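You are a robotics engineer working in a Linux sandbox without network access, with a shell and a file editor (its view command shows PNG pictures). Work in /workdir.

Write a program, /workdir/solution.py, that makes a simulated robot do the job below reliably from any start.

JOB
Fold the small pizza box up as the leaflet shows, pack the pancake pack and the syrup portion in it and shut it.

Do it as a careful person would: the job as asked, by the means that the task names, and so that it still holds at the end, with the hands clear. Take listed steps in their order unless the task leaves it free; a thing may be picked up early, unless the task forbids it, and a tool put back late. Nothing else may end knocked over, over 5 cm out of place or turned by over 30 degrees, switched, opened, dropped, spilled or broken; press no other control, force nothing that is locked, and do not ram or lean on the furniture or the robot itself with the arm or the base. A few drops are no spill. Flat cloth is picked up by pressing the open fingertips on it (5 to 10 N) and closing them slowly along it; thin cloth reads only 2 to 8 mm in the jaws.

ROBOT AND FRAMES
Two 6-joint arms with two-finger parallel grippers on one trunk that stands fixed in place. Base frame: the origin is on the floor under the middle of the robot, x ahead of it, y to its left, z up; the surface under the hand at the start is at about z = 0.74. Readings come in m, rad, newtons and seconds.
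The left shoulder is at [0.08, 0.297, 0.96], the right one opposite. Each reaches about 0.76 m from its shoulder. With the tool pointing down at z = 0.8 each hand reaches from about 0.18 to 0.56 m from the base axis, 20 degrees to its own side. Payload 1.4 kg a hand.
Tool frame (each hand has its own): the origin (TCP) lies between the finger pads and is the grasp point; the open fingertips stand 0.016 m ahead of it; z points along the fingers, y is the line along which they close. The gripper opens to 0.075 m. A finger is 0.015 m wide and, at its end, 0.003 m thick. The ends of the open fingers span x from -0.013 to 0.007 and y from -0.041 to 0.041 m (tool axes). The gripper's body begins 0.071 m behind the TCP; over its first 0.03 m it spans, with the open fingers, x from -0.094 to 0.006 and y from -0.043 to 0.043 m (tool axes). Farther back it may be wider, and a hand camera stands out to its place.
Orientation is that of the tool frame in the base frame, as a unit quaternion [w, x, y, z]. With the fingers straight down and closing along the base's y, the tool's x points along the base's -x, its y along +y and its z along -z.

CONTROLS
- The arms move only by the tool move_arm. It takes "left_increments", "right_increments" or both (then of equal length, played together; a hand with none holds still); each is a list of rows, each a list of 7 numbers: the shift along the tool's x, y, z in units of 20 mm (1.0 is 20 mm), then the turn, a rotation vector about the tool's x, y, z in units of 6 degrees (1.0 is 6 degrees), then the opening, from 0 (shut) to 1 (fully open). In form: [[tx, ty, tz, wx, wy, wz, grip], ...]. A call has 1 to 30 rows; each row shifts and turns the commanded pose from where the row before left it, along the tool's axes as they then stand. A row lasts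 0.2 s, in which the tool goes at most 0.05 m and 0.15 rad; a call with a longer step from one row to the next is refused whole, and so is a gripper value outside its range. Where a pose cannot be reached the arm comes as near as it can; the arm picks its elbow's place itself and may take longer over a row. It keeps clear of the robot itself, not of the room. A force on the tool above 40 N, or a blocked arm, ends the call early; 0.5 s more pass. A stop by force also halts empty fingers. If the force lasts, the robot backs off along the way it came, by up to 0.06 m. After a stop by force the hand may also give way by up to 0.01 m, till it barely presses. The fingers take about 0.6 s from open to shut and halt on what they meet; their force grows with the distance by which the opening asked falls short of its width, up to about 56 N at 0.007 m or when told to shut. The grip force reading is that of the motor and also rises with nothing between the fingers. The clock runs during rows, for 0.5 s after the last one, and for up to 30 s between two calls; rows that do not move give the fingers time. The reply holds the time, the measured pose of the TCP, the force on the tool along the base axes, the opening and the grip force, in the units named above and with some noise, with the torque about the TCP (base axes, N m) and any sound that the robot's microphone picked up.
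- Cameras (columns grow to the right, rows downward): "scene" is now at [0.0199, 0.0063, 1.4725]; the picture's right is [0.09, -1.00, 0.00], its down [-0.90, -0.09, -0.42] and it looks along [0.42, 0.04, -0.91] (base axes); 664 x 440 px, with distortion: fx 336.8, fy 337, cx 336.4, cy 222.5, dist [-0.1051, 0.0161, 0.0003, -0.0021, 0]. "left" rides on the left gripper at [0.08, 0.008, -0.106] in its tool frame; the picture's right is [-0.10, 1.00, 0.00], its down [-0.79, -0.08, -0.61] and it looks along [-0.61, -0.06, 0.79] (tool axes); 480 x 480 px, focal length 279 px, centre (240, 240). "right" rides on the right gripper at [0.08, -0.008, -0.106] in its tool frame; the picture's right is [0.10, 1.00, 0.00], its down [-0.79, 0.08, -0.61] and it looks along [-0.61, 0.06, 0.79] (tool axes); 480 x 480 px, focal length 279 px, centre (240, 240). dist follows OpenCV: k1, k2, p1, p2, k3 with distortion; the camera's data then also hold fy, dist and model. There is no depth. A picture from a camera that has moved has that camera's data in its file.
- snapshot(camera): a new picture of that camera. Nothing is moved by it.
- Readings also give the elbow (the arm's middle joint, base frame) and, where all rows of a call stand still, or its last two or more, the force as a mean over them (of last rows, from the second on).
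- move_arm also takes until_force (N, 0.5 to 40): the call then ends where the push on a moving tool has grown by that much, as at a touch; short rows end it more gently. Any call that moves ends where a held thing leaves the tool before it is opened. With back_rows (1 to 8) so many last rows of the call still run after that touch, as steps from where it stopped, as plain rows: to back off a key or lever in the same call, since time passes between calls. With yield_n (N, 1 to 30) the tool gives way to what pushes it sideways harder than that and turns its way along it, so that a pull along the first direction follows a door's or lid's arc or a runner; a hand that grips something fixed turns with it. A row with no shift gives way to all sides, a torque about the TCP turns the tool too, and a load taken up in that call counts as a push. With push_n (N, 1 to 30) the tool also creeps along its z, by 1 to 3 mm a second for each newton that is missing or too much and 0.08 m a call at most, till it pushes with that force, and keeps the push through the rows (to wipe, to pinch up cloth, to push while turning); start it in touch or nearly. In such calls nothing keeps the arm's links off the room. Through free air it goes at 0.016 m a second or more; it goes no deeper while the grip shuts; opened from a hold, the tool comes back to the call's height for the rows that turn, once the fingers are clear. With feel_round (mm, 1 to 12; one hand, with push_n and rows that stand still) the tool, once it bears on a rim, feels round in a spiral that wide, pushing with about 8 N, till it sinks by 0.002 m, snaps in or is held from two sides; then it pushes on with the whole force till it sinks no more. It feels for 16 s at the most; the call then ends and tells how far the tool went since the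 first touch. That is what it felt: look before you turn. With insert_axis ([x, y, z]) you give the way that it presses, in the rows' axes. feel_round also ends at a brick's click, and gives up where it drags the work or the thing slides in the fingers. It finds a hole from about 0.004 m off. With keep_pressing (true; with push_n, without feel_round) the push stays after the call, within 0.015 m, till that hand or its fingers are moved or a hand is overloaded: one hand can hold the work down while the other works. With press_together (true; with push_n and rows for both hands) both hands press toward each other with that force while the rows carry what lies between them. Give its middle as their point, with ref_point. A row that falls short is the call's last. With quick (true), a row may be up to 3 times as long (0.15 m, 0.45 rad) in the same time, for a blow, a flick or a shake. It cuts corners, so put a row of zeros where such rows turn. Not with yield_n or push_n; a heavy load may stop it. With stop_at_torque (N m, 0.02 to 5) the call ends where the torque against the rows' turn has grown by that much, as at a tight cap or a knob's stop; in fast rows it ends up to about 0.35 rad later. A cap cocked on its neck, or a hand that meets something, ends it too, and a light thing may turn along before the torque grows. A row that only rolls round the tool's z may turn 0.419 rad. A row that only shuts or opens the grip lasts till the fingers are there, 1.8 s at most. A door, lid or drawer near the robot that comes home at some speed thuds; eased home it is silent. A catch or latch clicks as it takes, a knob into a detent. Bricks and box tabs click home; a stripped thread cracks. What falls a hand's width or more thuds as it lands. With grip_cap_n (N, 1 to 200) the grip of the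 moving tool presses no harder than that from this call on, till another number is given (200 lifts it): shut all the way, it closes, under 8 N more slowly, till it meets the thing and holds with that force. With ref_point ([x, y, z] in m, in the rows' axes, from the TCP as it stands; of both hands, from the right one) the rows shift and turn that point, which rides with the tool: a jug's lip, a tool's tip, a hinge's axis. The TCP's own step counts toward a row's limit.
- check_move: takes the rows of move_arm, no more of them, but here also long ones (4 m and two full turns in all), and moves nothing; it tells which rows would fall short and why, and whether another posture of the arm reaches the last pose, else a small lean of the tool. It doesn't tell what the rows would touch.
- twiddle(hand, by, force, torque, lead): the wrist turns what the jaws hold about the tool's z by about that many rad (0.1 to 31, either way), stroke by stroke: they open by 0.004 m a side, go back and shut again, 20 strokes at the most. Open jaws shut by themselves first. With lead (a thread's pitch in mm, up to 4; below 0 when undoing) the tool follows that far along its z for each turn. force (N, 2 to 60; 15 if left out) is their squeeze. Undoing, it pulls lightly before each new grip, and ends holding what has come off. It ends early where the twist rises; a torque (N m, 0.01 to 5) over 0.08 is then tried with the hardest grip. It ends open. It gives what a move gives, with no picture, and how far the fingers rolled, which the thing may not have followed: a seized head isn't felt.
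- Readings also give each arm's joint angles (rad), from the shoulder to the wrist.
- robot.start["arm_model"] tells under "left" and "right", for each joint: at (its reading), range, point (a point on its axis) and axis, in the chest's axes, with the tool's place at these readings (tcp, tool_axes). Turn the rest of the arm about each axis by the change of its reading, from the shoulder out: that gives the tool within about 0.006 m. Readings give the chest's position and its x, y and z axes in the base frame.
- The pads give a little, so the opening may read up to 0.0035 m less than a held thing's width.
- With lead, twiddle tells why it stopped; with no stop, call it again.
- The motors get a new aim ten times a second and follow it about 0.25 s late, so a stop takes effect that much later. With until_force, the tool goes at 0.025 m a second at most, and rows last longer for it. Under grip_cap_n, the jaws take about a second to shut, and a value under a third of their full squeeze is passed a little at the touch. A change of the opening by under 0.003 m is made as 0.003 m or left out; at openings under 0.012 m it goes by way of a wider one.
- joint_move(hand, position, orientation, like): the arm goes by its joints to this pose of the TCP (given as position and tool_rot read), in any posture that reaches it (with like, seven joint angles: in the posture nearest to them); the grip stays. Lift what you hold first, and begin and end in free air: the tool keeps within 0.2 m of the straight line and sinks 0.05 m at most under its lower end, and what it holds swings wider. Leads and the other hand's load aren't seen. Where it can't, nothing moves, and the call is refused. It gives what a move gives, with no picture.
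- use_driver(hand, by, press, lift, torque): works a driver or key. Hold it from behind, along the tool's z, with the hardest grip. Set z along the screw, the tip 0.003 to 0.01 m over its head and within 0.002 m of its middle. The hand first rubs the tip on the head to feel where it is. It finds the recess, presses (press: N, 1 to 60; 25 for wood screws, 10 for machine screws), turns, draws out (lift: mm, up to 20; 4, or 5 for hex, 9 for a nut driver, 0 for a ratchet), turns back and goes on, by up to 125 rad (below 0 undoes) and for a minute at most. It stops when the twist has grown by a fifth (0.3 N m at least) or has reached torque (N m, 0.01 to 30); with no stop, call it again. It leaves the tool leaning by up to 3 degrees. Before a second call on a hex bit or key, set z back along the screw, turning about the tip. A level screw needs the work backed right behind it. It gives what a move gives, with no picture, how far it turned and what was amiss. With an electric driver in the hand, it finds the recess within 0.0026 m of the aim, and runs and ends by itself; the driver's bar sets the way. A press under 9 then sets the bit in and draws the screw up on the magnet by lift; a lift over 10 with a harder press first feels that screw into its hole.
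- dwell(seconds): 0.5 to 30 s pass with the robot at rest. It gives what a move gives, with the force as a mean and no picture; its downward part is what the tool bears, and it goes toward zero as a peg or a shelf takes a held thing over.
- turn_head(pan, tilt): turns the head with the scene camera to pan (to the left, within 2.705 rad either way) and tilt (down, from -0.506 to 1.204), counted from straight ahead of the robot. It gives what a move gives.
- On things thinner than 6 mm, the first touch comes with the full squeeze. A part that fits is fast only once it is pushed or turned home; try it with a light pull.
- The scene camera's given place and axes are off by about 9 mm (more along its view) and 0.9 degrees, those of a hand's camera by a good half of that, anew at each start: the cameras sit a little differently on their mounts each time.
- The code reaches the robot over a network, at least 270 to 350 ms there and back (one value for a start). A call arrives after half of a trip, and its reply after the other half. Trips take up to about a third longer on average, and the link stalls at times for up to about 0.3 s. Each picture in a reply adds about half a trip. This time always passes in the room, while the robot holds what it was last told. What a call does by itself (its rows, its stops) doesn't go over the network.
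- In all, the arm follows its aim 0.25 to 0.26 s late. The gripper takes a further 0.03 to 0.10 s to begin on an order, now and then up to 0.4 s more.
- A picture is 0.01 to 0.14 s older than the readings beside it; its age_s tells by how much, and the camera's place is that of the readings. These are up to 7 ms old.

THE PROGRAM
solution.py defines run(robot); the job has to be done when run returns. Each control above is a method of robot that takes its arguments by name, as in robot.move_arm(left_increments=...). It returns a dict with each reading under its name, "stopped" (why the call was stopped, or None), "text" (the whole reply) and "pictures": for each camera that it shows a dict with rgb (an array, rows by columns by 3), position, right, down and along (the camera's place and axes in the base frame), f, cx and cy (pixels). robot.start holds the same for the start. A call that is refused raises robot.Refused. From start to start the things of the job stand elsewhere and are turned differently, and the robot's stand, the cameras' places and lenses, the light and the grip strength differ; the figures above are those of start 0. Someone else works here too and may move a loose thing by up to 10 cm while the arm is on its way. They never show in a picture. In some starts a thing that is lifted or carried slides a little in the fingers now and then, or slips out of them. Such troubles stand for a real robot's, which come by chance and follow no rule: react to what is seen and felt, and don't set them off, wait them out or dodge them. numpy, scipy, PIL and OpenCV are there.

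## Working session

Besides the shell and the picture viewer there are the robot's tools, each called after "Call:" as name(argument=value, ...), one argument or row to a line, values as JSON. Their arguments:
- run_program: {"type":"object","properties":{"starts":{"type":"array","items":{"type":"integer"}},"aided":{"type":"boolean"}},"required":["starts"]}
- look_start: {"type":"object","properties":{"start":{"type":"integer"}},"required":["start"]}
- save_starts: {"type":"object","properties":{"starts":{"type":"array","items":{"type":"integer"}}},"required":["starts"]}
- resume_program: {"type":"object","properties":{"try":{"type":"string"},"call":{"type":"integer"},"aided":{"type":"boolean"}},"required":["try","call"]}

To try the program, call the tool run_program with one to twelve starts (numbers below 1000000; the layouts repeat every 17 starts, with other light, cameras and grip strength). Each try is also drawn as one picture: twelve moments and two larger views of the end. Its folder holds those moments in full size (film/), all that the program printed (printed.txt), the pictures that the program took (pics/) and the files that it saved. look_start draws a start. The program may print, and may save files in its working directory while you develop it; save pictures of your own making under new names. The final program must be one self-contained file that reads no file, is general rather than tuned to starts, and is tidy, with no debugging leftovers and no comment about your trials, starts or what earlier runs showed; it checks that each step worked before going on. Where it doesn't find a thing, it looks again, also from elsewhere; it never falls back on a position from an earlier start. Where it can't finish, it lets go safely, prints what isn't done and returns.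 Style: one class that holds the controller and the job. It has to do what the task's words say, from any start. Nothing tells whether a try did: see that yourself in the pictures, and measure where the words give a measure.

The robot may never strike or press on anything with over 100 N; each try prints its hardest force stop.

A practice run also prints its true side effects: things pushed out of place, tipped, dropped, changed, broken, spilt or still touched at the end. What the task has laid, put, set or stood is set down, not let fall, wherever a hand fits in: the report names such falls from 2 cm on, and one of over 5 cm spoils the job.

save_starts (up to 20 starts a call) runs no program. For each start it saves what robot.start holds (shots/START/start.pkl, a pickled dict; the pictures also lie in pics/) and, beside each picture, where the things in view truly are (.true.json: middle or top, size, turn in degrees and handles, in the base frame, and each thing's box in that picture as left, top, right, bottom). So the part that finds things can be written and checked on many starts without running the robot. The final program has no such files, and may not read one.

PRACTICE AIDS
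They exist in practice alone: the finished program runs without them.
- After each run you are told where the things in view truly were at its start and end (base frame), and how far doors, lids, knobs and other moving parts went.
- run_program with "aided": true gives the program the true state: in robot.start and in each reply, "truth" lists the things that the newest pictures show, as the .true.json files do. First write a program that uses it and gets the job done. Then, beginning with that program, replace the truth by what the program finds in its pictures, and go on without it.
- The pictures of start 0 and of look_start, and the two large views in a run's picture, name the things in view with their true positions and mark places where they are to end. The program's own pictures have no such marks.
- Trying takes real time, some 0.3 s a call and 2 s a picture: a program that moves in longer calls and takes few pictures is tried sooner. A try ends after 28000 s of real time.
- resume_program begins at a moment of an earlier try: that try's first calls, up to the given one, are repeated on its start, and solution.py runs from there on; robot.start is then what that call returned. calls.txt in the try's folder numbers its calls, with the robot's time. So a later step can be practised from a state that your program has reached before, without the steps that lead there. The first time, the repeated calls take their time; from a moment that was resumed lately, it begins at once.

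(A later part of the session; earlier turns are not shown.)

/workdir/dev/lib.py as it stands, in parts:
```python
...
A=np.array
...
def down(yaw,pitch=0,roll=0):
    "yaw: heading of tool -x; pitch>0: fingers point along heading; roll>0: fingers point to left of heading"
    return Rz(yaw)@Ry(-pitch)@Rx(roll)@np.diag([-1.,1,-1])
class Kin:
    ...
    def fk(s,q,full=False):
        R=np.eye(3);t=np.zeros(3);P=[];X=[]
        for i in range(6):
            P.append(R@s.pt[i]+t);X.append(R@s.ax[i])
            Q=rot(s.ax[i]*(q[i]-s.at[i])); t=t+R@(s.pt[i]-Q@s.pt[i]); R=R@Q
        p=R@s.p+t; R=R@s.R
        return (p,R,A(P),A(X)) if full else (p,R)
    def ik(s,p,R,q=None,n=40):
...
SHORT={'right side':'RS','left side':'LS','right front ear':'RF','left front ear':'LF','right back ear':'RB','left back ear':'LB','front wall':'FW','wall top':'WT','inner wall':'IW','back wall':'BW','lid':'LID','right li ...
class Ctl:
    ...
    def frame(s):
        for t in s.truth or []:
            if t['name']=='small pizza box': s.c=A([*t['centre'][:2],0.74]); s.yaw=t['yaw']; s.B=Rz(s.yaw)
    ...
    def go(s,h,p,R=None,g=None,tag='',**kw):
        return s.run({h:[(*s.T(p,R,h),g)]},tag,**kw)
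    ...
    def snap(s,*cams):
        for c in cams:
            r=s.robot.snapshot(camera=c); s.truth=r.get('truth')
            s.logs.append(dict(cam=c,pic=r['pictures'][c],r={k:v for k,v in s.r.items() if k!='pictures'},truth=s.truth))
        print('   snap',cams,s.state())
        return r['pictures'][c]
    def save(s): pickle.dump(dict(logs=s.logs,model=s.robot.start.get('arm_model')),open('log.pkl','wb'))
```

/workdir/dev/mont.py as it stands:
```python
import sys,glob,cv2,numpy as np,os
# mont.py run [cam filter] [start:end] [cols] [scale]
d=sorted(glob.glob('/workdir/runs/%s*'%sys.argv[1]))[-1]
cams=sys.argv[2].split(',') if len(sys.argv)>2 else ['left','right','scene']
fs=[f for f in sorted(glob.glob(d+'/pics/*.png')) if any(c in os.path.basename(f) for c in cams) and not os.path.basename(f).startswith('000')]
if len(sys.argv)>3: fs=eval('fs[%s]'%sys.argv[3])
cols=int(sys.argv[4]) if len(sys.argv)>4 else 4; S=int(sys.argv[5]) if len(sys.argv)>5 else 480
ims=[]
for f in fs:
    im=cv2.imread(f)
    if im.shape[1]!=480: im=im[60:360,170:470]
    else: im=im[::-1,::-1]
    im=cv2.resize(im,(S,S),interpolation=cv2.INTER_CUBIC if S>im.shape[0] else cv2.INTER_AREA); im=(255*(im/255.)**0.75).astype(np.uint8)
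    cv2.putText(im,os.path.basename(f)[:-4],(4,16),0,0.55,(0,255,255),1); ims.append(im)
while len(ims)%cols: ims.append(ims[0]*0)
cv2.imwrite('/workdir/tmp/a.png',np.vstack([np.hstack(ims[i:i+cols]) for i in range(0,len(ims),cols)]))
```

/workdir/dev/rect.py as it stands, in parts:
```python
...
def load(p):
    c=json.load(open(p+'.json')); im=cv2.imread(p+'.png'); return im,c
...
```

View /workdir/tmp/a.png

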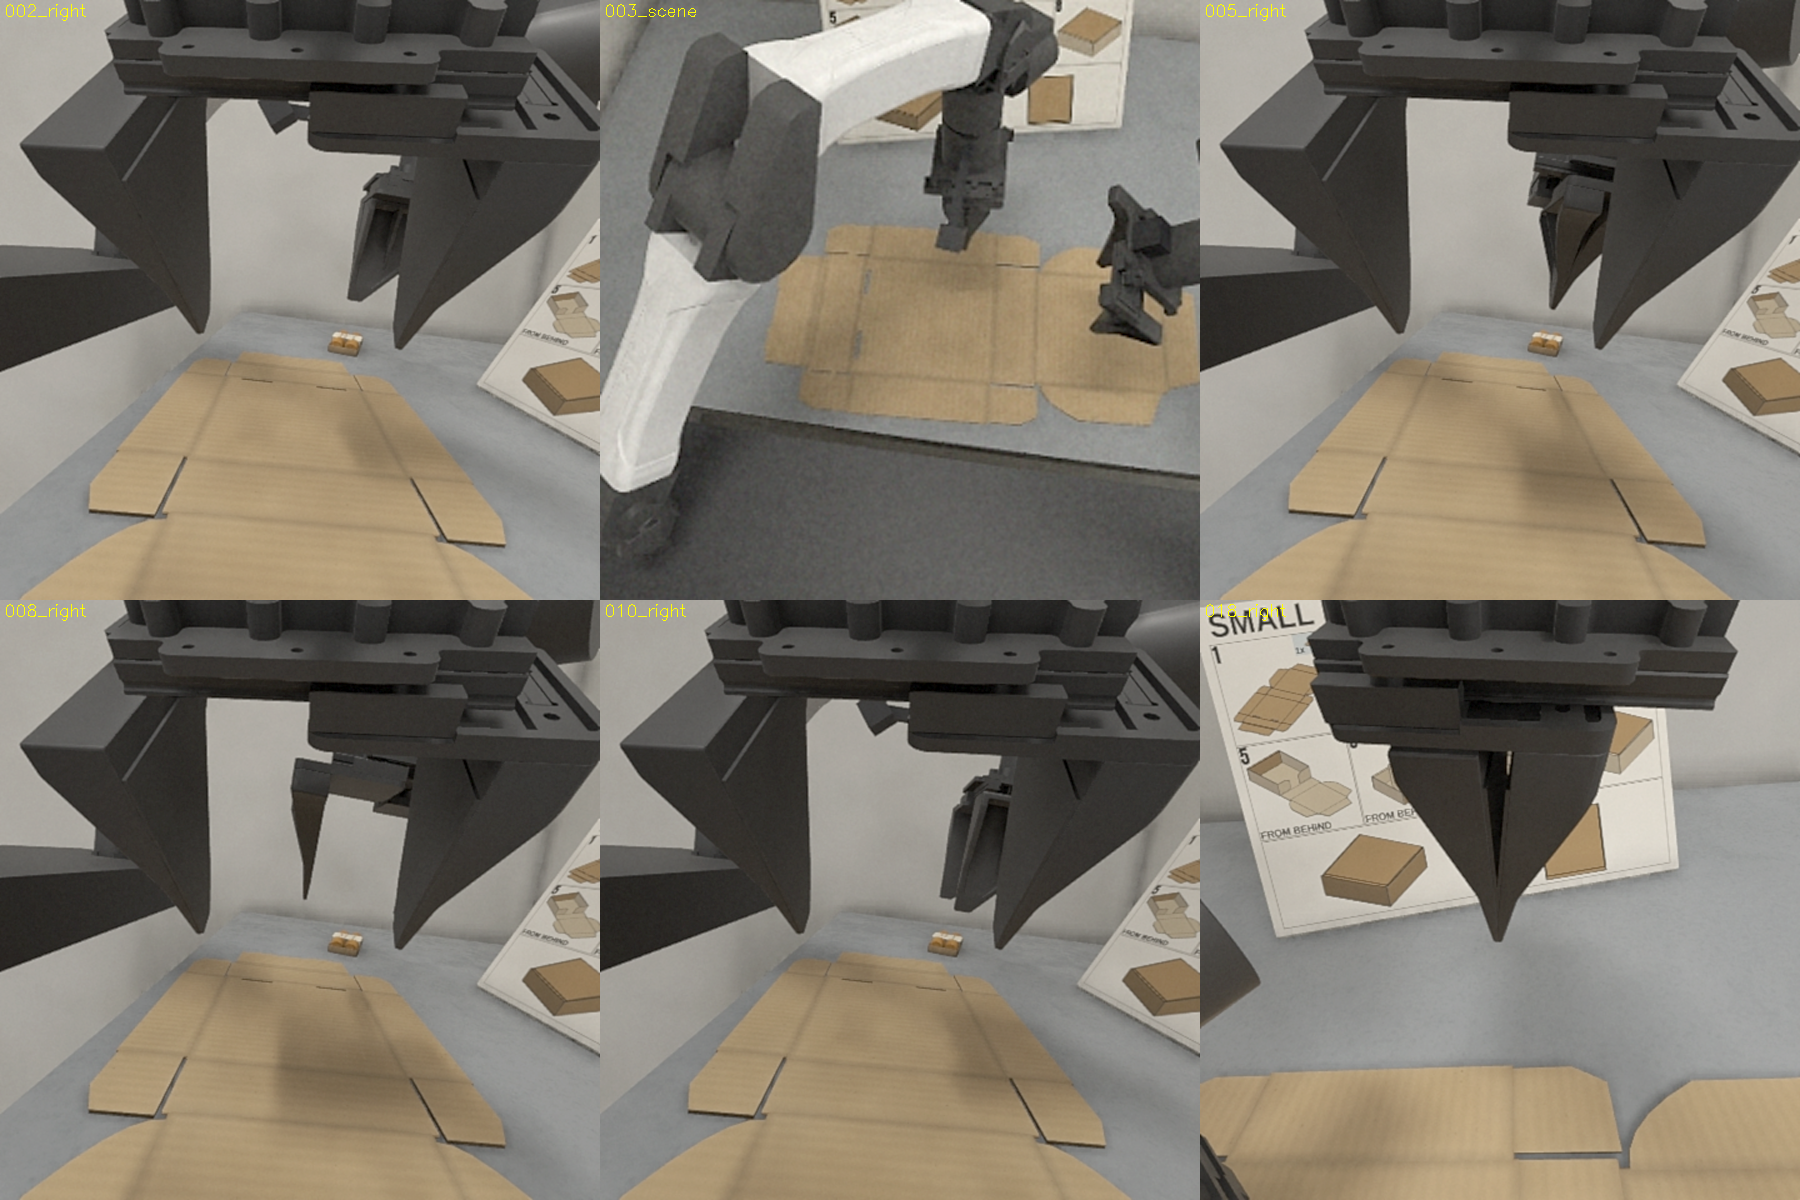

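```bash
cd /workdir; cat > dev/reach.py <<'EOF'
exec(open('/workdir/dev/lib.py').read())
st=pickle.load(open('/workdir/shots/15/start.pkl','rb'))
K={h:Kin(st['arm_model'][h]) for h in ('left','right')}
k=K['left']
print(k.lim)
for z in [0.74,0.79,0.85,0.92,0.98]:
    o=''
    for r in [0.12,0.16,0.2,0.25,0.3,0.35,0.4,0.45,0.5,0.55,0.6,0.65]:
        ok=[]
        for pitch in range(-60,91,5):
            R=down(0,pitch); p=A([0.06+r,0.3,z])-R[:,2]*0.016
            q,e=k.ik(p,R,[0,0.8,1.5,0.8,1.57,0])
            if e<1e-3: ok.append(pitch)
        o+=' %.2f:%s'%(r,(min(ok),max(ok)) if ok else None)
    print(z,o)
R=down(0,0); 
for r in [0.2,0.3,0.4,0.5]:
    q,e=k.ik(A([0.06+r,0.3,0.76]),R); print(r,q,'\n',k.fk(q,True)[2])
EOF
python3 dev/reach.py; python3 -c "
import cv2,numpy as np
d='/workdir/runs/004_start15/pics/'
ims=[cv2.imread(d+n+'_right.png')[::-1,::-1][110:270,220:340] for n in ['002','005','008','010']]
im=np.hstack([cv2.resize(i,None,fx=4,fy=4,interpolation=cv2.INTER_CUBIC) for i in ims]); cv2.imwrite('/workdir/tmp/a.png',(255*(im/255.)**0.55).astype(np.uint8))"
```

```text
[[-2.5831  3.0194]
 [-1.5359  2.0595]
 [ 0.0349  3.0543]
 [-1.5359  1.5359]
 [ 0.0349  3.1067]
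 [-2.0595  2.0595]]
0.74  0.12:(-60, 15) 0.16:(-60, 20) 0.20:(-60, 30) 0.25:(-45, 40) 0.30:(-35, 55) 0.35:(-30, 60) 0.40:(-20, 65) 0.45:(-5, 70) 0.50:(5, 75) 0.55:(15, 80) 0.60:(25, 90) 0.65:(40, 90)
0.79  0.12:(-60, 25) 0.16:(-60, 30) 0.20:(-55, 35) 0.25:(-45, 45) 0.30:(-35, 55) 0.35:(-25, 65) 0.40:(-15, 70) 0.45:(-5, 75) 0.50:(5, 80) 0.55:(15, 85) 0.60:(30, 90) 0.65:(40, 90)
0.85  0.12:(-60, 40) 0.16:(-55, 45) 0.20:(-45, 50) 0.25:(-35, 55) 0.30:(-25, 60) 0.35:(-20, 75) 0.40:(-10, 75) 0.45:(0, 80) 0.50:(10, 85) 0.55:(20, 90) 0.60:(30, 90) 0.65:(40, 90)
0.92  0.12:(-40, 45) 0.16:(-35, 55) 0.20:(-30, 60) 0.25:(-20, 70) 0.30:(-15, 70) 0.35:(-10, 80) 0.40:(0, 85) 0.45:(5, 90) 0.50:(15, 90) 0.55:(25, 90) 0.60:(35, 90) 0.65:(45, 90)
0.98  0.12:(-5, 55) 0.16:(-10, 60) 0.20:(-10, 70) 0.25:(-5, 85) 0.30:(-5, 85) 0.35:(0, 90) 0.40:(5, 90) 0.45:(15, 90) 0.50:(20, 90) 0.55:(30, 90) 0.60:(40, 90) 0.65:(50, 90)
0.2 [0.     0.3245 2.4695 0.3476 1.5708 0.0001] 
 [[0.06   0.3    0.9191]
 [0.08   0.3    0.96  ]
 [0.1641 0.3    1.2102]
 [0.304  0.2999 1.0003]
 [0.3435 0.2999 0.9263]
 [0.304  0.3    0.891 ]]
0.3 [0.     0.5886 2.0129 0.5401 1.5709 0.0001] 
 [[0.06   0.3    0.9191]
 [0.08   0.3    0.96  ]
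 [0.2265 0.3    1.1796]
 [0.404  0.2999 1.0003]
 [0.4435 0.2999 0.9263]
 [0.404  0.3    0.891 ]]
0.4 [-0.      0.8909  1.4418  0.809   1.5709  0.0001] 
 [[0.06   0.3    0.9191]
 [0.08   0.3    0.96  ]
 [0.2853 0.3    1.126 ]
 [0.504  0.2999 1.0003]
 [0.5435 0.2999 0.9263]
 [0.504  0.3    0.891 ]]
0.5 [-0.      1.5581  0.1061  1.4637  1.5709  0.0001] 
 [[0.06   0.3    0.9191]
 [0.08   0.3    0.96  ]
 [0.344  0.3    0.9634]
 [0.5936 0.2999 1.0003]
 [0.634  0.2999 0.9269]
 [0.5951 0.3    0.891 ]]
```

View /workdir/tmp/a.png

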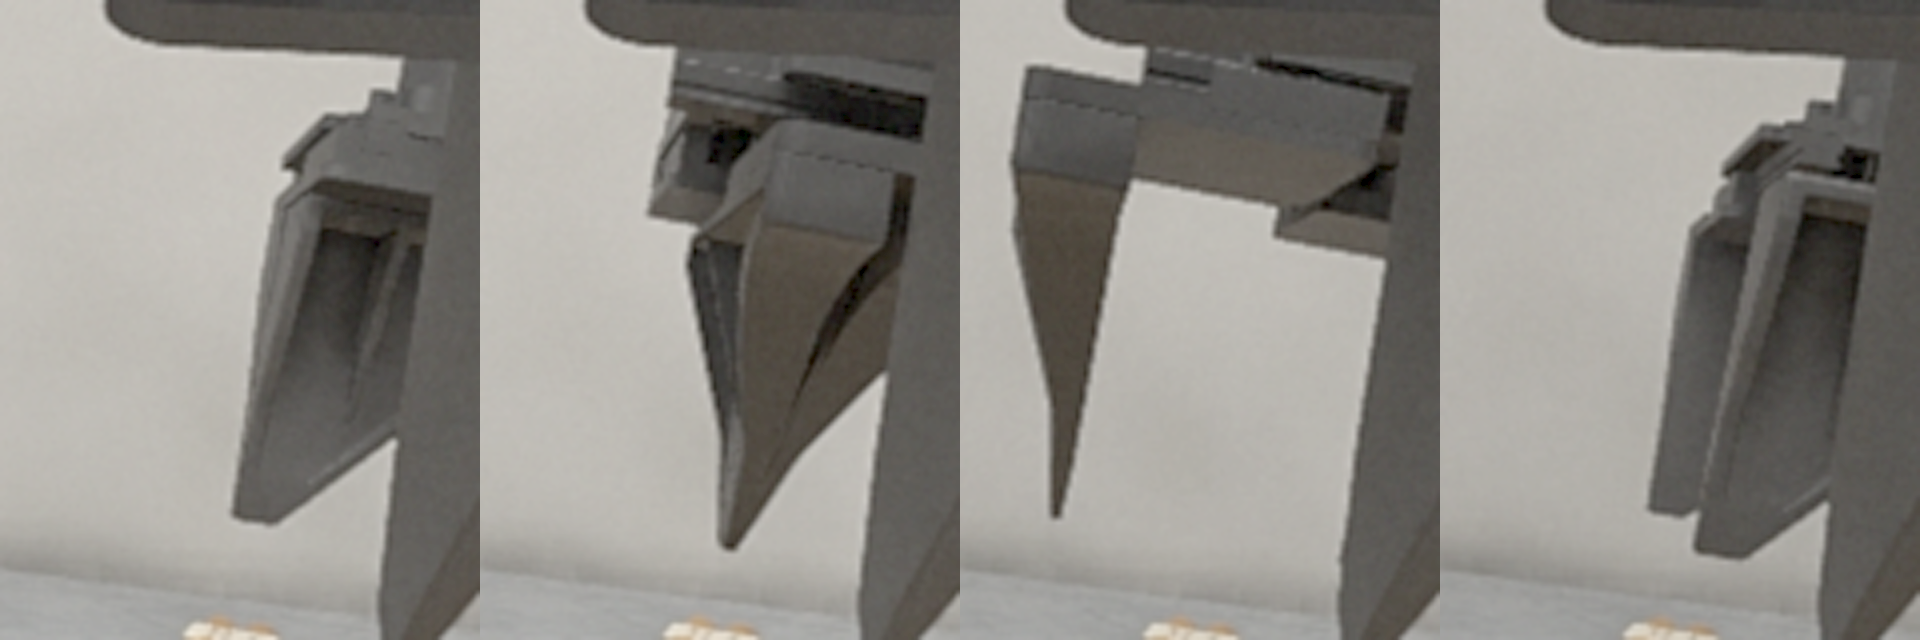

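```bash
cd /workdir; cat > dev/e4.py <<'EOF'
def run(robot):
    c=Ctl(robot)
    c.run({'left':[(A([0.36,0.12,0.88]),down(-45,20),0.0)],'right':[(A([0.38,-0.30,0.87]),down(0,0,40),0.0)]})
    c.go('left',[0,150,20],down(180-50,25))
    c.go('left',[0,150,-20],v=0.01)
    h='right'
    R=down(180,10,40)
    c.go(h,[0,360,20],R); c.snap('right','left')
    c.go(h,[0,360,-5],v=0.01)
    for y in [345,335,325]:
        c.go(h,[0,y,-5],v=0.005)
    c.snap('right')
    for y,z in [(325,3),(325,9),(322,15),(315,25),(305,30),(295,30)]:
        c.go(h,[0,y,z],v=0.005)
    c.snap('right','left')
    c.go(h,[0,340,30],v=0.02)
    c.snap('right')
    c.go(h,[0,280,28],v=0.01)
    c.snap('right')
    c.go(h,[0,340,30],v=0.02)
    c.go(h,[0,280,28],v=0.01)
    c.go(h,[0,270,10],v=0.01)
    c.go(h,[0,270,0],v=0.01)
    c.snap('right','left')
    c.go(h,[0,340,60],v=0.02)
    c.snap('right','left')
    c.r=robot.dwell(seconds=10); c.snap('right')
    c.save()
EOF
cat dev/lib.py dev/e4.py > solution.py
```

```text
(no output)
```

Call:
run_program(
  starts=[15],
  aided=true,
)

```text
start 15: the program ran to its end; ended at 53 s after 34 calls; force stops 0; side effects: pancake box back is still touched; picture: runs/005_start15/film.png
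truly, at the start (base frame, m): small pizza box middle [0.366, 0.077, 0.741], turned -177.0 degrees; pancake pack middle [0.451, 0.386, 0.751], turned 76.0 degrees; small pizza box inside top [0.366, 0.075, 0.743], turned -177.0 degrees; syrup portion middle [0.339, -0.407, 0.749], turned 131.0 degrees; small pizza box lid flap middle [0.384, -0.244, 0.741], turned to 0.0 degrees (shut 90.0, open 0.0); small pizza box right lid wing middle [0.282, -0.151, 0.741], turned to 0.0 degrees (shut 90.0, open 0.0); small pizza box inner wall middle [0.356, 0.246, 0.741], turned to -0.0 degrees (shut 90.0, open 0.0); small pizza box wall top middle [0.358, 0.218, 0.741], turned to -0.0 degrees (shut 90.0, open 0.0); small pizza box lid middle [0.378, -0.142, 0.741], turned to 0.0 degrees (shut 90.0, open 0.0); small pizza box right front ear middle [0.252, 0.183, 0.741], turned to -0.0 degrees (shut 90.0, open 0.0); small pizza box front wall middle [0.359, 0.189, 0.741], turned to -0.0 degrees (shut 90.0, open 0.0); small pizza box left lid wing middle [0.475, -0.14, 0.741], turned to 0.0 degrees (shut 90.0, open 0.0)
truly, at the end (base frame, m): small pizza box middle [0.37, 0.071, 0.741], turned -177.0 degrees; pancake pack middle [0.451, 0.386, 0.751], turned 76.0 degrees; small pizza box inside top [0.37, 0.069, 0.743], turned -177.0 degrees; syrup portion middle [0.339, -0.407, 0.749], turned 131.0 degrees; small pizza box back wall middle [0.377, -0.041, 0.741], turned to -0.0 degrees (shut 90.0, open 0.0); small pizza box lid flap middle [0.39, -0.25, 0.742], turned to -0.0 degrees (shut 90.0, open 0.0); small pizza box lid middle [0.384, -0.148, 0.742], turned to 0.1 degrees (shut 90.0, open 0.0); small pizza box right back ear middle [0.27, -0.047, 0.742], turned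 to 0.0 degrees (shut 90.0, open 0.0); small pizza box left back ear middle [0.484, -0.034, 0.742], turned to 0.0 degrees (shut 90.0, open 0.0); small pizza box right lid wing middle [0.287, -0.157, 0.742], turned to 0.1 degrees (shut 90.0, open 0.0); small pizza box left lid wing middle [0.48, -0.146, 0.742], turned to 0.1 degrees (shut 90.0, open 0.0); small pizza box right side middle [0.263, 0.064, 0.742], turned to 0.0 degrees (shut 90.0, open 0.0); small pizza box left side middle [0.477, 0.077, 0.742], turned to 0.0 degrees (shut 90.0, open 0.0); small pizza box front wall middle [0.363, 0.183, 0.741], turned to -0.0 degrees (shut 90.0, open 0.0); small pizza box right front ear middle [0.257, 0.177, 0.742], turned to 0.0 degrees (shut 90.0, open 0.0); small pizza box wall top middle [0.362, 0.212, 0.741], turned to 0.0 degrees (shut 90.0, open 0.0)
truly, parts that move: small pizza box lid flap turns from 90 (shut) to 0 (open) degrees: 0 at the start, 0 to 0 on the way, -0 at the end; small pizza box right lid wing turns from 90 (shut) to 0 (open) degrees: 0 at the start, 0 to 0.1 on the way, 0.1 at the end; small pizza box inner wall turns from 90 (shut) to 0 (open) degrees: -0 at the start, -0 to -0 on the way, -0 at the end; small pizza box wall top turns from 90 (shut) to 0 (open) degrees: -0 at the start, -0 to -0 on the way, 0 at the end; small pizza box lid turns from 90 (shut) to 0 (open) degrees: 0 at the start, 0 to 0.2 on the way, 0.1 at the end; small pizza box right front ear turns from 90 (shut) to 0 (open) degrees: -0 at the start, -0 to -0 on the way, 0 at the end; small pizza box front wall turns from 90 (shut) to 0 (open) degrees: -0 at the start, -0 to -0 on the way, -0 at the end; small pizza box left lid wing turns from 90 (shut) to 0 (open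) degrees: 0 at the start, 0 to 0.1 on the way, 0.1 at the end
[3] l tip[  2. -41. 126.] e[ 2. -2.  1.] F[ 1. -1. -0.] r tip[  6. 368. 119.] e[1. 1. 1.] F[ 1. -1. -0.] | box [0. 0.] -177.0 t0 z0.741  
[5] l tip[ -0. 148.  22.] e[-0. -2.  2.] F[ 1. -2. -0.] | box [0. 0.] -177.0 t0 z0.741  
[7] l tip[ -5. 156.  11.] e[-5.  6. 30.] F[ 3. -2. 13.] | box [-4.  6.] -177.0 t0 z0.741  
[8] r tip[ -0. 362.  20.] e[-0.  2.  0.] F[0. 0. 1.] | box [-4.  6.] -177.0 t0 z0.741  
   snap ('right', 'left') box [-4.  6.] -177.0 t0 z0.741 
[11] r tip[ -1. 362.   4.] e[-1.  2.  9.] F[3. 0. 4.] | box [-4.  6.] -177.0 t0 z0.741  
[12] r tip[ -4. 356.   3.] e[-4. 11.  8.] F[1. 5. 6.] | box [-4.  6.] -177.0 t0 z0.741  
[14] r tip[ -7. 350.   3.] e[-7. 15.  8.] F[-1.  3.  2.] | box [-4.  6.] -177.0 t0 z0.741  
[16] r tip[-10. 344.   2.] e[-9. 18.  7.] F[2. 8. 8.] | box [-4.  6.] -177.0 t0 z0.741  
   snap ('right',) box [-4.  6.] -177.0 t0 z0.741 
[17] r tip[ -9. 344.   2.] e[-9. 18. -0.] F[-1.  7.  2.] | box [-4.  6.] -177.0 t0 z0.741  
[18] r tip[ -7. 343.   2.] e[-7. 18. -6.] F[-0.  6. -1.] | box [-4.  6.] -177.0 t0 z0.741  
[20] r tip[ -0. 326.  11.] e[-0.  4. -4.] F[-1.  1. -1.] | box [-4.  6.] -177.0 t0 z0.741  
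[21] r tip[ -0. 319.  21.] e[-0.  4. -4.] F[-1.  1. -2.] | box [-4.  6.] -177.0 t0 z0.741  
[23] r tip[  1. 308.  26.] e[ 1.  3. -4.] F[-2.  1. -1.] | box [-4.  6.] -177.0 t0 z0.741  
[24] r tip[  1. 298.  27.] e[ 1.  3. -3.] F[0. 1. 0.] | box [-4.  6.] -177.0 t0 z0.741  
   snap ('right', 'left') box [-4.  6.] -177.0 t0 z0.741 
[27] r tip[ -0. 341.  29.] e[-0.  1. -1.] F[ 2. -0.  0.] | box [-4.  6.] -177.0 t0 z0.741  
   snap ('right',) box [-4.  6.] -177.0 t0 z0.741 
[30] r tip[  0. 282.  26.] e[ 0.  2. -2.] F[-1.  0.  0.] | box [-4.  6.] -177.0 t0 z0.741  
   snap ('right',) box [-4.  6.] -177.0 t0 z0.741 
[32] r tip[ -0. 340.  30.] e[-0. -0.  0.] F[ 1. -2.  2.] | box [-4.  6.] -177.0 t0 z0.741  
[34] r tip[ -0. 281.  26.] e[-0.  1. -2.] F[-1.  1.  0.] | box [-4.  6.] -177.0 t0 z0.741  
[36] r tip[ -2. 270.  12.] e[-2.  0.  2.] F[-0.  0.  0.] | box [-4.  6.] -177.0 t0 z0.741  
[37] r tip[ -2. 270.   3.] e[-2. -0.  3.] F[0. 0. 1.] | box [-4.  6.] -177.0 t0 z0.741  
   snap ('right', 'left') box [-4.  6.] -177.0 t0 z0.741 
[40] r tip[ -1. 339.  58.] e[-1. -1. -2.] F[-0. -1. -0.] | box [-4.  6.] -177.0 t0 z0.741  
   snap ('right', 'left') box [-4.  6.] -177.0 t0 z0.741 
   snap ('right',) box [-4.  6.] -177.0 t0 z0.741
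```

```bash
cd /workdir; cut -c1-200 $(ls -d runs/* | tail -1)/printed.txt | head -12; python3 dev/mont.py 005 left,right : 4 480
```

```text
[3] l tip[  2. -41. 126.] e[ 2. -2.  1.] F[ 1. -1. -0.] r tip[  6. 368. 119.] e[1. 1. 1.] F[ 1. -1. -0.] | box [0. 0.] -177.0 t0 z0.741  
[5] l tip[ -0. 148.  22.] e[-0. -2.  2.] F[ 1. -2. -0.] | box [0. 0.] -177.0 t0 z0.741  
[7] l tip[ -5. 156.  11.] e[-5.  6. 30.] F[ 3. -2. 13.] | box [-4.  6.] -177.0 t0 z0.741  
[8] r tip[ -0. 362.  20.] e[-0.  2.  0.] F[0. 0. 1.] | box [-4.  6.] -177.0 t0 z0.741  
   snap ('right', 'left') box [-4.  6.] -177.0 t0 z0.741 
[11] r tip[ -1. 362.   4.] e[-1.  2.  9.] F[3. 0. 4.] | box [-4.  6.] -177.0 t0 z0.741  
[12] r tip[ -4. 356.   3.] e[-4. 11.  8.] F[1. 5. 6.] | box [-4.  6.] -177.0 t0 z0.741  
[14] r tip[ -7. 350.   3.] e[-7. 15.  8.] F[-1.  3.  2.] | box [-4.  6.] -177.0 t0 z0.741  
[16] r tip[-10. 344.   2.] e[-9. 18.  7.] F[2. 8. 8.] | box [-4.  6.] -177.0 t0 z0.741  
   snap ('right',) box [-4.  6.] -177.0 t0 z0.741 
[17] r tip[ -9. 344.   2.] e[-9. 18. -0.] F[-1.  7.  2.] | box [-4.  6.] -177.0 t0 z0.741  
[18] r tip[ -7. 343.   2.] e[-7. 18. -6.] F[-0.  6. -1.] | box [-4.  6.] -177.0 t0 z0.741  
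```

View /workdir/tmp/a.png

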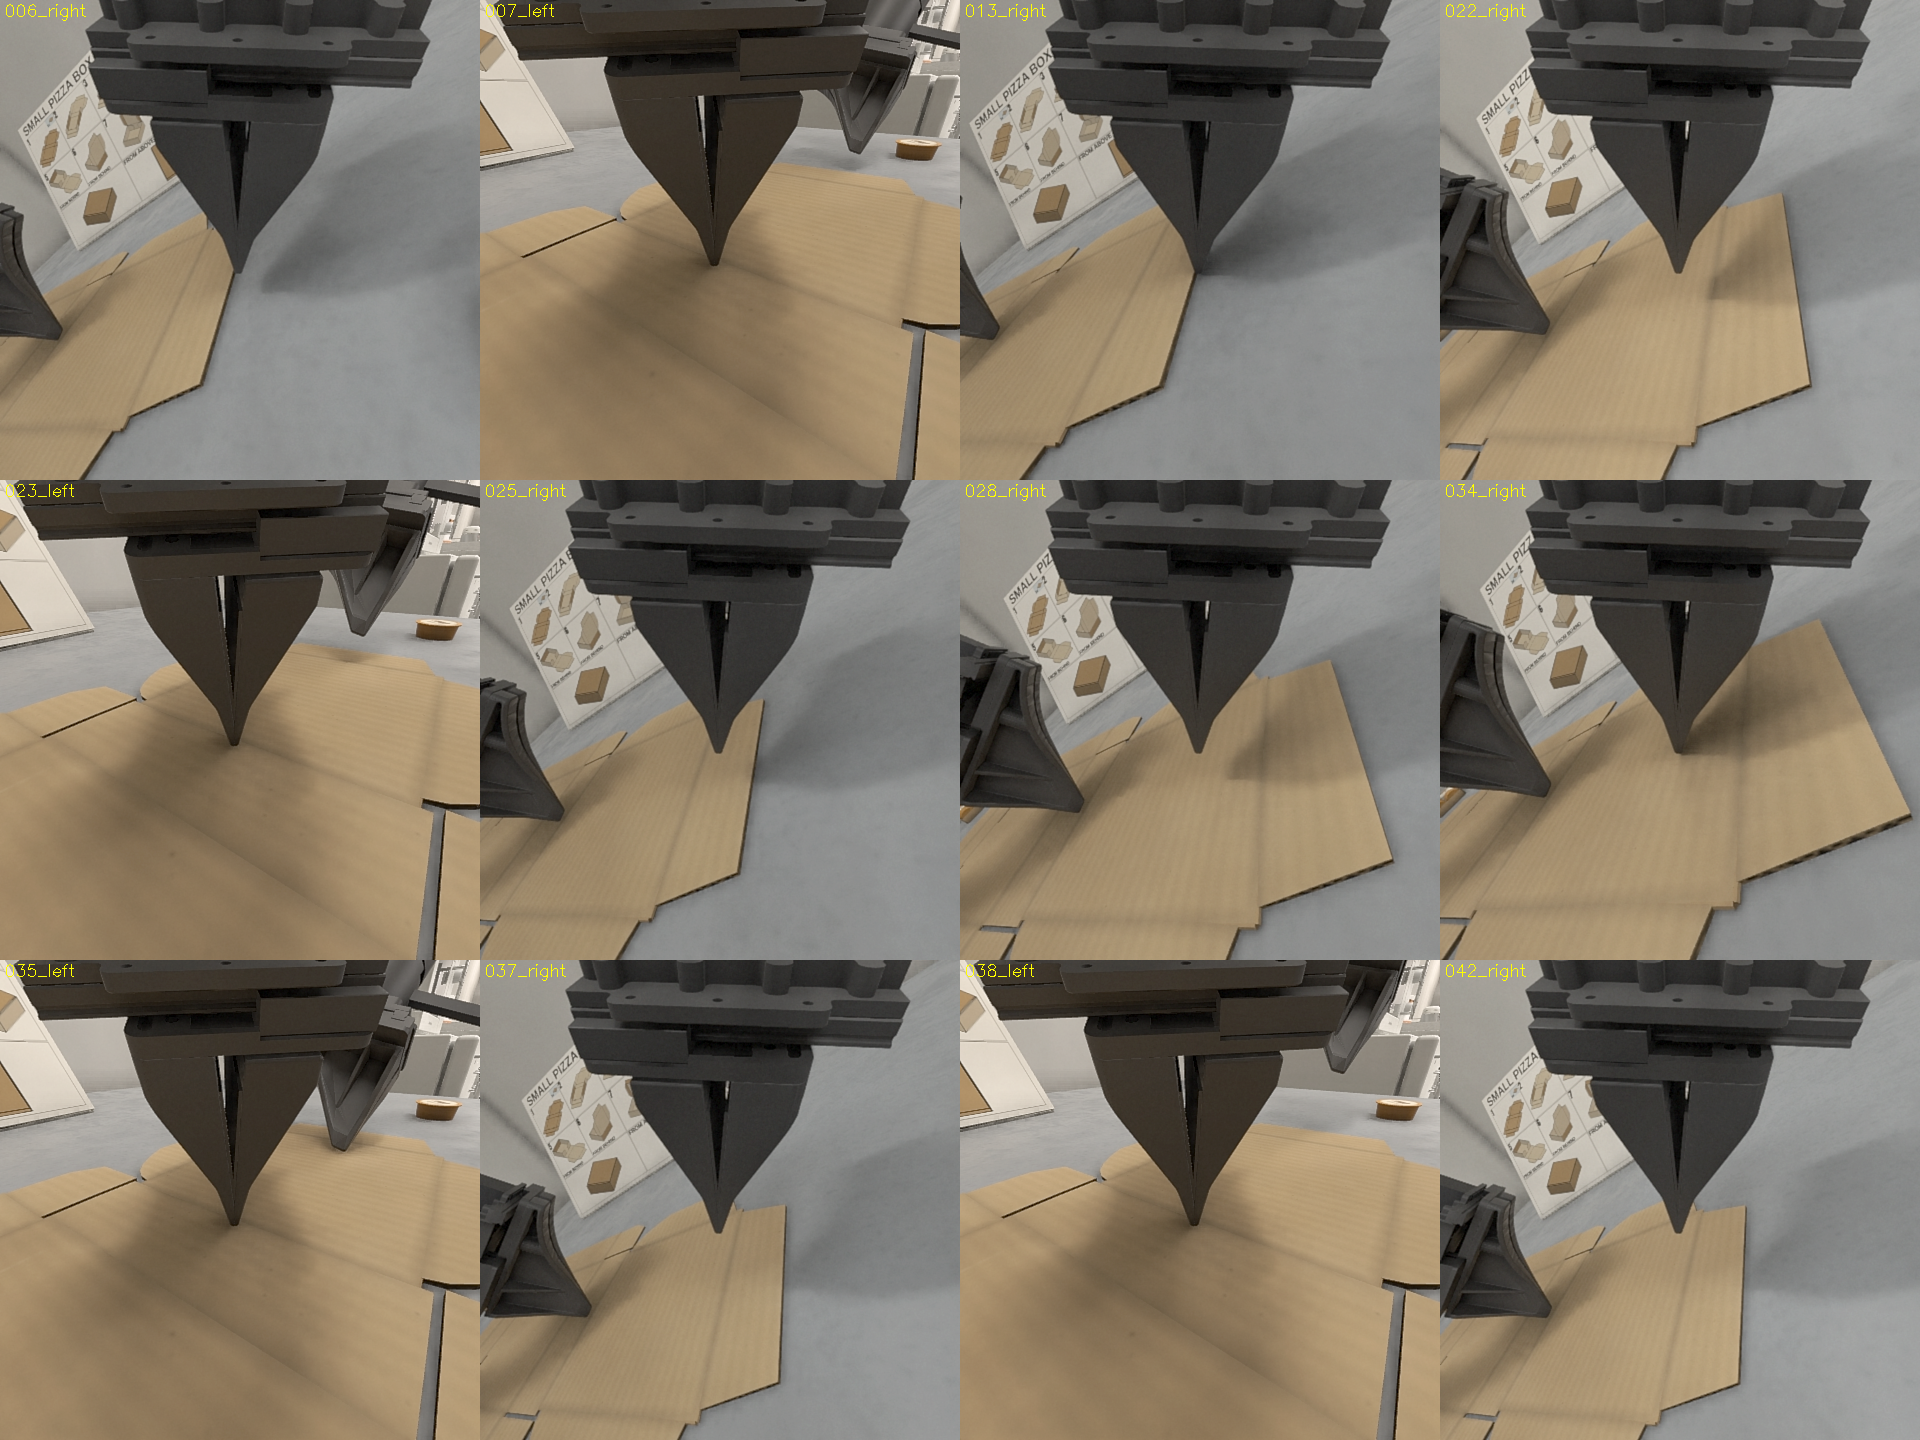

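```bash
cd /workdir; cat > dev/e5.py <<'EOF'
def ang(c,n):
    return [round(t['now']) for t in c.truth if SHORT.get(t['name'].replace('small pizza box ',''))==n]
def run(robot):
    c=Ctl(robot)
    c.run({'left':[(A([0.36,0.12,0.88]),down(-45,20),0.0)],'right':[(A([0.38,-0.30,0.87]),down(0,0,10),0.0)]},quiet=True)
    c.go('left',[0,230,20],down(180-50,30),quiet=True)
    c.go('left',[0,230,-15],v=0.01)
    h='right'
    c.snap('right')
    for roll,pitch,g in [(10,0,0),(25,0,0),(25,0,0.25),(45,0,0.25)]:
        c.frame()
        R=down(180,pitch,roll); off=g*75/2
        o=A([0,-off*np.cos(np.radians(roll)),off*np.sin(np.radians(roll))])
        print('roll',roll,'g',g)
        c.go(h,o+[0,362,20],R,g,quiet=True)
        c.go(h,o+[0,362,-3],v=0.01,quiet=True)
        c.go(h,o+[0,322,-3],v=0.005)
        c.snap('right')
        for y,z in [(322,6),(322,12),(318,20),(310,28)]:
            c.go(h,o+[0,y,z],v=0.003)
        c.snap('right')
        if ang(c,'FL')[0]>10: break
        c.go(h,o+[0,362,40],quiet=True)
    c.go(h,o+[0,295,28],v=0.01)
    c.go(h,o+[0,340,28],v=0.02)
    c.go(h,o+[0,275,28],v=0.01)
    c.snap('right')
    c.go(h,o+[0,340,28],v=0.02)
    c.r=robot.dwell(seconds=10); c.snap('right')
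    c.save()
EOF
cat dev/lib.py dev/e5.py > solution.py
```

```text
(no output)
```

Call:
run_program(
  starts=[15],
  aided=true,
)

```text
start 15: the program ran to its end; ended at 84 s after 51 calls; force stops 0; side effects: pancake box lid is still touched; picture: runs/006_start15/film.png
truly, at the start (base frame, m): small pizza box middle [0.366, 0.077, 0.741], turned -177.0 degrees; pancake pack middle [0.451, 0.386, 0.751], turned 76.0 degrees; small pizza box inside top [0.366, 0.075, 0.743], turned -177.0 degrees; syrup portion middle [0.339, -0.407, 0.749], turned 131.0 degrees; small pizza box lid flap middle [0.384, -0.244, 0.741], turned to 0.0 degrees (shut 90.0, open 0.0); small pizza box right lid wing middle [0.282, -0.151, 0.741], turned to 0.0 degrees (shut 90.0, open 0.0); small pizza box inner wall middle [0.356, 0.246, 0.741], turned to -0.0 degrees (shut 90.0, open 0.0); small pizza box wall top middle [0.358, 0.218, 0.741], turned to -0.0 degrees (shut 90.0, open 0.0); small pizza box lid middle [0.378, -0.142, 0.741], turned to 0.0 degrees (shut 90.0, open 0.0); small pizza box right front ear middle [0.252, 0.183, 0.741], turned to -0.0 degrees (shut 90.0, open 0.0); small pizza box front wall middle [0.359, 0.189, 0.741], turned to -0.0 degrees (shut 90.0, open 0.0); small pizza box left lid wing middle [0.475, -0.14, 0.741], turned to 0.0 degrees (shut 90.0, open 0.0)
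truly, at the end (base frame, m): small pizza box middle [0.37, 0.068, 0.741], turned -176.0 degrees; pancake pack middle [0.451, 0.386, 0.751], turned 76.0 degrees; small pizza box inside top [0.371, 0.066, 0.743], turned -176.0 degrees; syrup portion middle [0.339, -0.407, 0.749], turned 131.0 degrees; small pizza box lid middle [0.385, -0.151, 0.741], turned to 0.0 degrees (shut 90.0, open 0.0); small pizza box lid flap middle [0.391, -0.253, 0.741], turned to 0.0 degrees (shut 90.0, open 0.0); small pizza box right lid wing middle [0.288, -0.16, 0.742], turned to 0.1 degrees (shut 90.0, open 0.0); small pizza box left lid wing middle [0.482, -0.148, 0.742], turned to 0.1 degrees (shut 90.0, open 0.0); small pizza box back wall middle [0.378, -0.044, 0.741], turned to -0.0 degrees (shut 90.0, open 0.0); small pizza box right back ear middle [0.271, -0.05, 0.741], turned to 0.0 degrees (shut 90.0, open 0.0); small pizza box left back ear middle [0.484, -0.037, 0.741], turned to 0.0 degrees (shut 90.0, open 0.0); small pizza box right side middle [0.264, 0.061, 0.741], turned to -0.0 degrees (shut 90.0, open 0.0); small pizza box left side middle [0.477, 0.075, 0.741], turned to -0.0 degrees (shut 90.0, open 0.0); small pizza box front wall middle [0.363, 0.18, 0.741], turned to -0.0 degrees (shut 90.0, open 0.0); small pizza box right front ear middle [0.256, 0.173, 0.742], turned to 0.0 degrees (shut 90.0, open 0.0); small pizza box left front ear middle [0.47, 0.187, 0.741], turned to 0.0 degrees (shut 90.0, open 0.0)
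truly, parts that move: small pizza box lid flap turns from 90 (shut) to 0 (open) degrees: 0 at the start, 0 to 3.2 on the way, 0 at the end; small pizza box right lid wing turns from 90 (shut) to 0 (open) degrees: 0 at the start, 0 to 0.1 on the way, 0.1 at the end; small pizza box inner wall turns from 90 (shut) to 0 (open) degrees: -0 at the start, -0 to -0 on the way, -0 at the end; small pizza box wall top turns from 90 (shut) to 0 (open) degrees: -0 at the start, -0 to -0 on the way, -0 at the end; small pizza box lid turns from 90 (shut) to 0 (open) degrees: 0 at the start, 0 to 0 on the way, 0 at the end; small pizza box right front ear turns from 90 (shut) to 0 (open) degrees: -0 at the start, -0 to -0 on the way, 0 at the end; small pizza box front wall turns from 90 (shut) to 0 (open) degrees: -0 at the start, -0 to -0 on the way, -0 at the end; small pizza box left lid wing turns from 90 (shut) to 0 (open) degrees: 0 at the start, 0 to 0.1 on the way, 0.1 at the end
 [0. 0.] -176.0 t0 z0.741 FL2  
[17] r tip[ -1. 327.   9.] e[-1.  5. -3.] F[-1.  1. -1.] | box [0. 0.] -176.0 t0 z0.742  
[18] r tip[  1. 321.  18.] e[ 1.  3. -2.] F[-0. -0. -1.] | box [0. 0.] -176.0 t0 z0.742  
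[20] r tip[  1. 314.  25.] e[ 1.  3. -3.] F[-1. -0. -1.] | box [0. 0.] -176.0 t0 z0.742  
   snap ('right',) box [0. 0.] -176.0 t0 z0.742 
roll 25 g 0
[28] r tip[ -6. 341.   2.] e[-6. 18.  5.] F[-0.  5.  6.] | box [0. 0.] -176.0 t0 z0.741  
   snap ('right',) box [0. 0.] -176.0 t0 z0.741 
[30] r tip[ -6. 340.   2.] e[-6. 18. -4.] F[-1.  5.  0.] | box [0. 0.] -176.0 t0 z0.741  
[31] r tip[ -5. 340.   4.] e[-5. 17. -8.] F[-1.  5. -1.] | box [0. 0.] -176.0 t0 z0.741 FL3  
[33] r tip[ -1. 321.  16.] e[-1.  3. -4.] F[-1. -1. -2.] | box [0. 0.] -176.0 t0 z0.742  
[34] r tip[ -1. 313.  24.] e[-1.  3. -4.] F[-1. -0.  0.] | box [0. 0.] -176.0 t0 z0.742  
   snap ('right',) box [0. 0.] -176.0 t0 z0.742 
roll 25 g 0.25
[42] r tip[ -6. 330.   6.] e[-5. 16.  5.] F[-0.  5.  5.] | box [0. 1.] -176.0 t0 z0.741  
   snap ('right',) box [0. 1.] -176.0 t0 z0.741 
[44] r tip[ -5. 330.   6.] e[-5. 16. -4.] F[-2.  4. -2.] | box [0. 1.] -176.0 t0 z0.741  
[46] r tip[ -5. 330.   7.] e[-5. 16. -8.] F[ 0.  4. -0.] | box [0. 1.] -176.0 t0 z0.741 FL3  
[47] r tip[ -2. 314.  20.] e[-2.  4. -4.] F[ 1. -0. -1.] | box [0. 1.] -176.0 t0 z0.742  
[49] r tip[  0. 305.  29.] e[ 0.  3. -3.] F[ 1.  0. -2.] | box [0. 1.] -176.0 t0 z0.741  
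   snap ('right',) box [0. 1.] -176.0 t0 z0.741 
roll 45 g 0.25
[56] r tip[ -9. 330.  13.] e[-8. 15. 10.] F[0. 4. 6.] | box [0. 0.] -176.0 t0 z0.742  
   snap ('right',) box [0. 0.] -176.0 t0 z0.741 
[58] r tip[ -7. 329.  14.] e[-7. 13.  1.] F[-1.  6.  4.] | box [0. 0.] -176.0 t0 z0.741  
[60] r tip[ -7. 329.  14.] e[-7. 13. -5.] F[-0.  5.  1.] | box [0. 0.] -176.0 t0 z0.741  
[61] r tip[  0. 313.  21.] e[ 0.  2. -5.] F[-1.  1. -0.] | box [0. 0.] -176.0 t0 z0.741  
[63] r tip[  0. 306.  31.] e[ 0.  3. -4.] F[-1.  0. -0.] | box [0. 0.] -176.0 t0 z0.741  
   snap ('right',) box [0. 0.] -176.0 t0 z0.741 
[67] r tip[  1. 288.  32.] e[ 0. -0. -3.] F[-1.  0. -1.] | box [0. 0.] -176.0 t0 z0.741  
[68] r tip[ -2. 332.  35.] e[-1. -2.  0.] F[-0. -0. -1.] | box [0. 0.] -176.0 t0 z0.742  
[70] r tip[  1. 270.  33.] e[ 1.  1. -2.] F[-1.  0. -0.] | box [0. 0.] -176.0 t0 z0.741  
   snap ('right',) box [0. 0.] -176.0 t0 z0.741 
[73] r tip[ -2. 332.  35.] e[-2. -1.  1.] F[ 1. -0.  1.] | box [0. 0.] -176.0 t0 z0.742  
   snap ('right',) box [0. 0.] -176.0 t0 z0.741
```

```bash
cd /workdir; cat >> dev/lib.py <<'EOF'
def ang(c,n):
    v=[t['now'] for t in c.truth if SHORT.get(t['name'].replace('small pizza box ',''))==n]
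    return v[0] if v else float('nan')
def P(*a):
    "to a file only, keeps the tool reply short"
    open('out.txt','a').write(' '.join(map(str,a))+'\n')
print=P
EOF
cat > dev/e6.py <<'EOF'
def run(robot):
    c=Ctl(robot)
    c.run({'left':[(A([0.36,0.12,0.88]),down(-45,20),0.0)],'right':[(A([0.38,-0.30,0.87]),down(0,0,10),0.0)]},quiet=True)
    c.go('left',[0,230,20],down(180-50,30),quiet=True)
    c.go('left',[0,230,-35],v=0.01)
    h='right'
    c.snap('right')
    for roll,pitch,g,Y in [(0,0,0,305),(25,0,0.25,305),(55,0,0.25,305),(-10,0,0,290)]:
        c.frame()
        R=down(180,pitch,roll); off=g*75/2
        o=A([0,-off*np.cos(np.radians(roll)),off*np.sin(np.radians(roll))])
        print('roll',roll,'g',g)
        c.go(h,o+[0,362,20],R,g,quiet=True)
        c.go(h,o+[0,362,-3],v=0.01,quiet=True)
        c.go(h,o+[0,Y,-3],v=0.005)
        c.snap('right')
        for z in [3,6,9,12,15,18,24]:
            c.go(h,o+[0,Y,z],v=0.003)
        c.snap('right')
        if ang(c,'FL')>10: break
        c.go(h,o+[0,362,40],quiet=True)
    c.go(h,o+[0,295,28],v=0.01)
    c.go(h,o+[0,340,28],v=0.02)
    c.go(h,o+[0,275,28],v=0.01)
    c.snap('right')
    c.go(h,o+[0,340,28],v=0.02)
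    c.r=robot.dwell(seconds=10); c.snap('right')
    c.save()
EOF
cat dev/lib.py dev/e6.py > solution.py
```

```text
(no output)
```

Call:
run_program(
  starts=[15],
  aided=true,
)

```text
start 15: the program ran to its end; ended at 97 s after 63 calls; force stops 1, the hardest at 40 N; side effects: pancake box lid is still touched; picture: runs/007_start15/film.png
truly, at the start (base frame, m): small pizza box middle [0.366, 0.077, 0.741], turned -177.0 degrees; pancake pack middle [0.451, 0.386, 0.751], turned 76.0 degrees; small pizza box inside top [0.366, 0.075, 0.743], turned -177.0 degrees; syrup portion middle [0.339, -0.407, 0.749], turned 131.0 degrees; small pizza box lid flap middle [0.384, -0.244, 0.741], turned to 0.0 degrees (shut 90.0, open 0.0); small pizza box right lid wing middle [0.282, -0.151, 0.741], turned to 0.0 degrees (shut 90.0, open 0.0); small pizza box inner wall middle [0.356, 0.246, 0.741], turned to -0.0 degrees (shut 90.0, open 0.0); small pizza box wall top middle [0.358, 0.218, 0.741], turned to -0.0 degrees (shut 90.0, open 0.0); small pizza box lid middle [0.378, -0.142, 0.741], turned to 0.0 degrees (shut 90.0, open 0.0); small pizza box right front ear middle [0.252, 0.183, 0.741], turned to -0.0 degrees (shut 90.0, open 0.0); small pizza box front wall middle [0.359, 0.189, 0.741], turned to -0.0 degrees (shut 90.0, open 0.0); small pizza box left lid wing middle [0.475, -0.14, 0.741], turned to 0.0 degrees (shut 90.0, open 0.0)
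truly, at the end (base frame, m): small pizza box middle [0.376, 0.095, 0.741], turned -177.0 degrees; pancake pack middle [0.451, 0.386, 0.751], turned 76.0 degrees; small pizza box inside top [0.376, 0.094, 0.743], turned -177.0 degrees; syrup portion middle [0.339, -0.407, 0.749], turned 131.0 degrees; small pizza box lid middle [0.389, -0.123, 0.741], turned to 0.0 degrees (shut 90.0, open 0.0); small pizza box lid flap middle [0.395, -0.226, 0.742], turned to 0.0 degrees (shut 90.0, open 0.0); small pizza box left lid wing middle [0.486, -0.121, 0.742], turned to 0.1 degrees (shut 90.0, open 0.0); small pizza box right lid wing middle [0.293, -0.133, 0.742], turned to 0.1 degrees (shut 90.0, open 0.0); small pizza box back wall middle [0.383, -0.017, 0.741], turned to -0.0 degrees (shut 90.0, open 0.0); small pizza box left back ear middle [0.489, -0.01, 0.742], turned to 0.0 degrees (shut 90.0, open 0.0); small pizza box right back ear middle [0.276, -0.023, 0.742], turned to 0.0 degrees (shut 90.0, open 0.0); small pizza box left side middle [0.483, 0.102, 0.742], turned to 0.0 degrees (shut 90.0, open 0.0); small pizza box right side middle [0.269, 0.089, 0.741], turned to -0.0 degrees (shut 90.0, open 0.0); small pizza box front wall middle [0.369, 0.208, 0.742], turned to 0.0 degrees (shut 90.0, open 0.0); small pizza box left front ear middle [0.476, 0.214, 0.742], turned to 0.0 degrees (shut 90.0, open 0.0); small pizza box right front ear middle [0.262, 0.201, 0.742], turned to 0.0 degrees (shut 90.0, open 0.0)
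truly, parts that move: small pizza box lid flap turns from 90 (shut) to 0 (open) degrees: 0 at the start, 0 to 11.4 on the way, 0 at the end; small pizza box right lid wing turns from 90 (shut) to 0 (open) degrees: 0 at the start, 0 to 0.1 on the way, 0.1 at the end; small pizza box inner wall turns from 90 (shut) to 0 (open) degrees: -0 at the start, -0 to -0 on the way, -0 at the end; small pizza box wall top turns from 90 (shut) to 0 (open) degrees: -0 at the start, -0 to -0 on the way, -0 at the end; small pizza box lid turns from 90 (shut) to 0 (open) degrees: 0 at the start, 0 to 0 on the way, 0 at the end; small pizza box right front ear turns from 90 (shut) to 0 (open) degrees: -0 at the start, -0 to -0 on the way, 0 at the end; small pizza box front wall turns from 90 (shut) to 0 (open) degrees: -0 at the start, -0 to -0 on the way, 0 at the end; small pizza box left lid wing turns from 90 (shut) to 0 (open) degrees: 0 at the start, 0 to 0.1 on the way, 0.1 at the end
```

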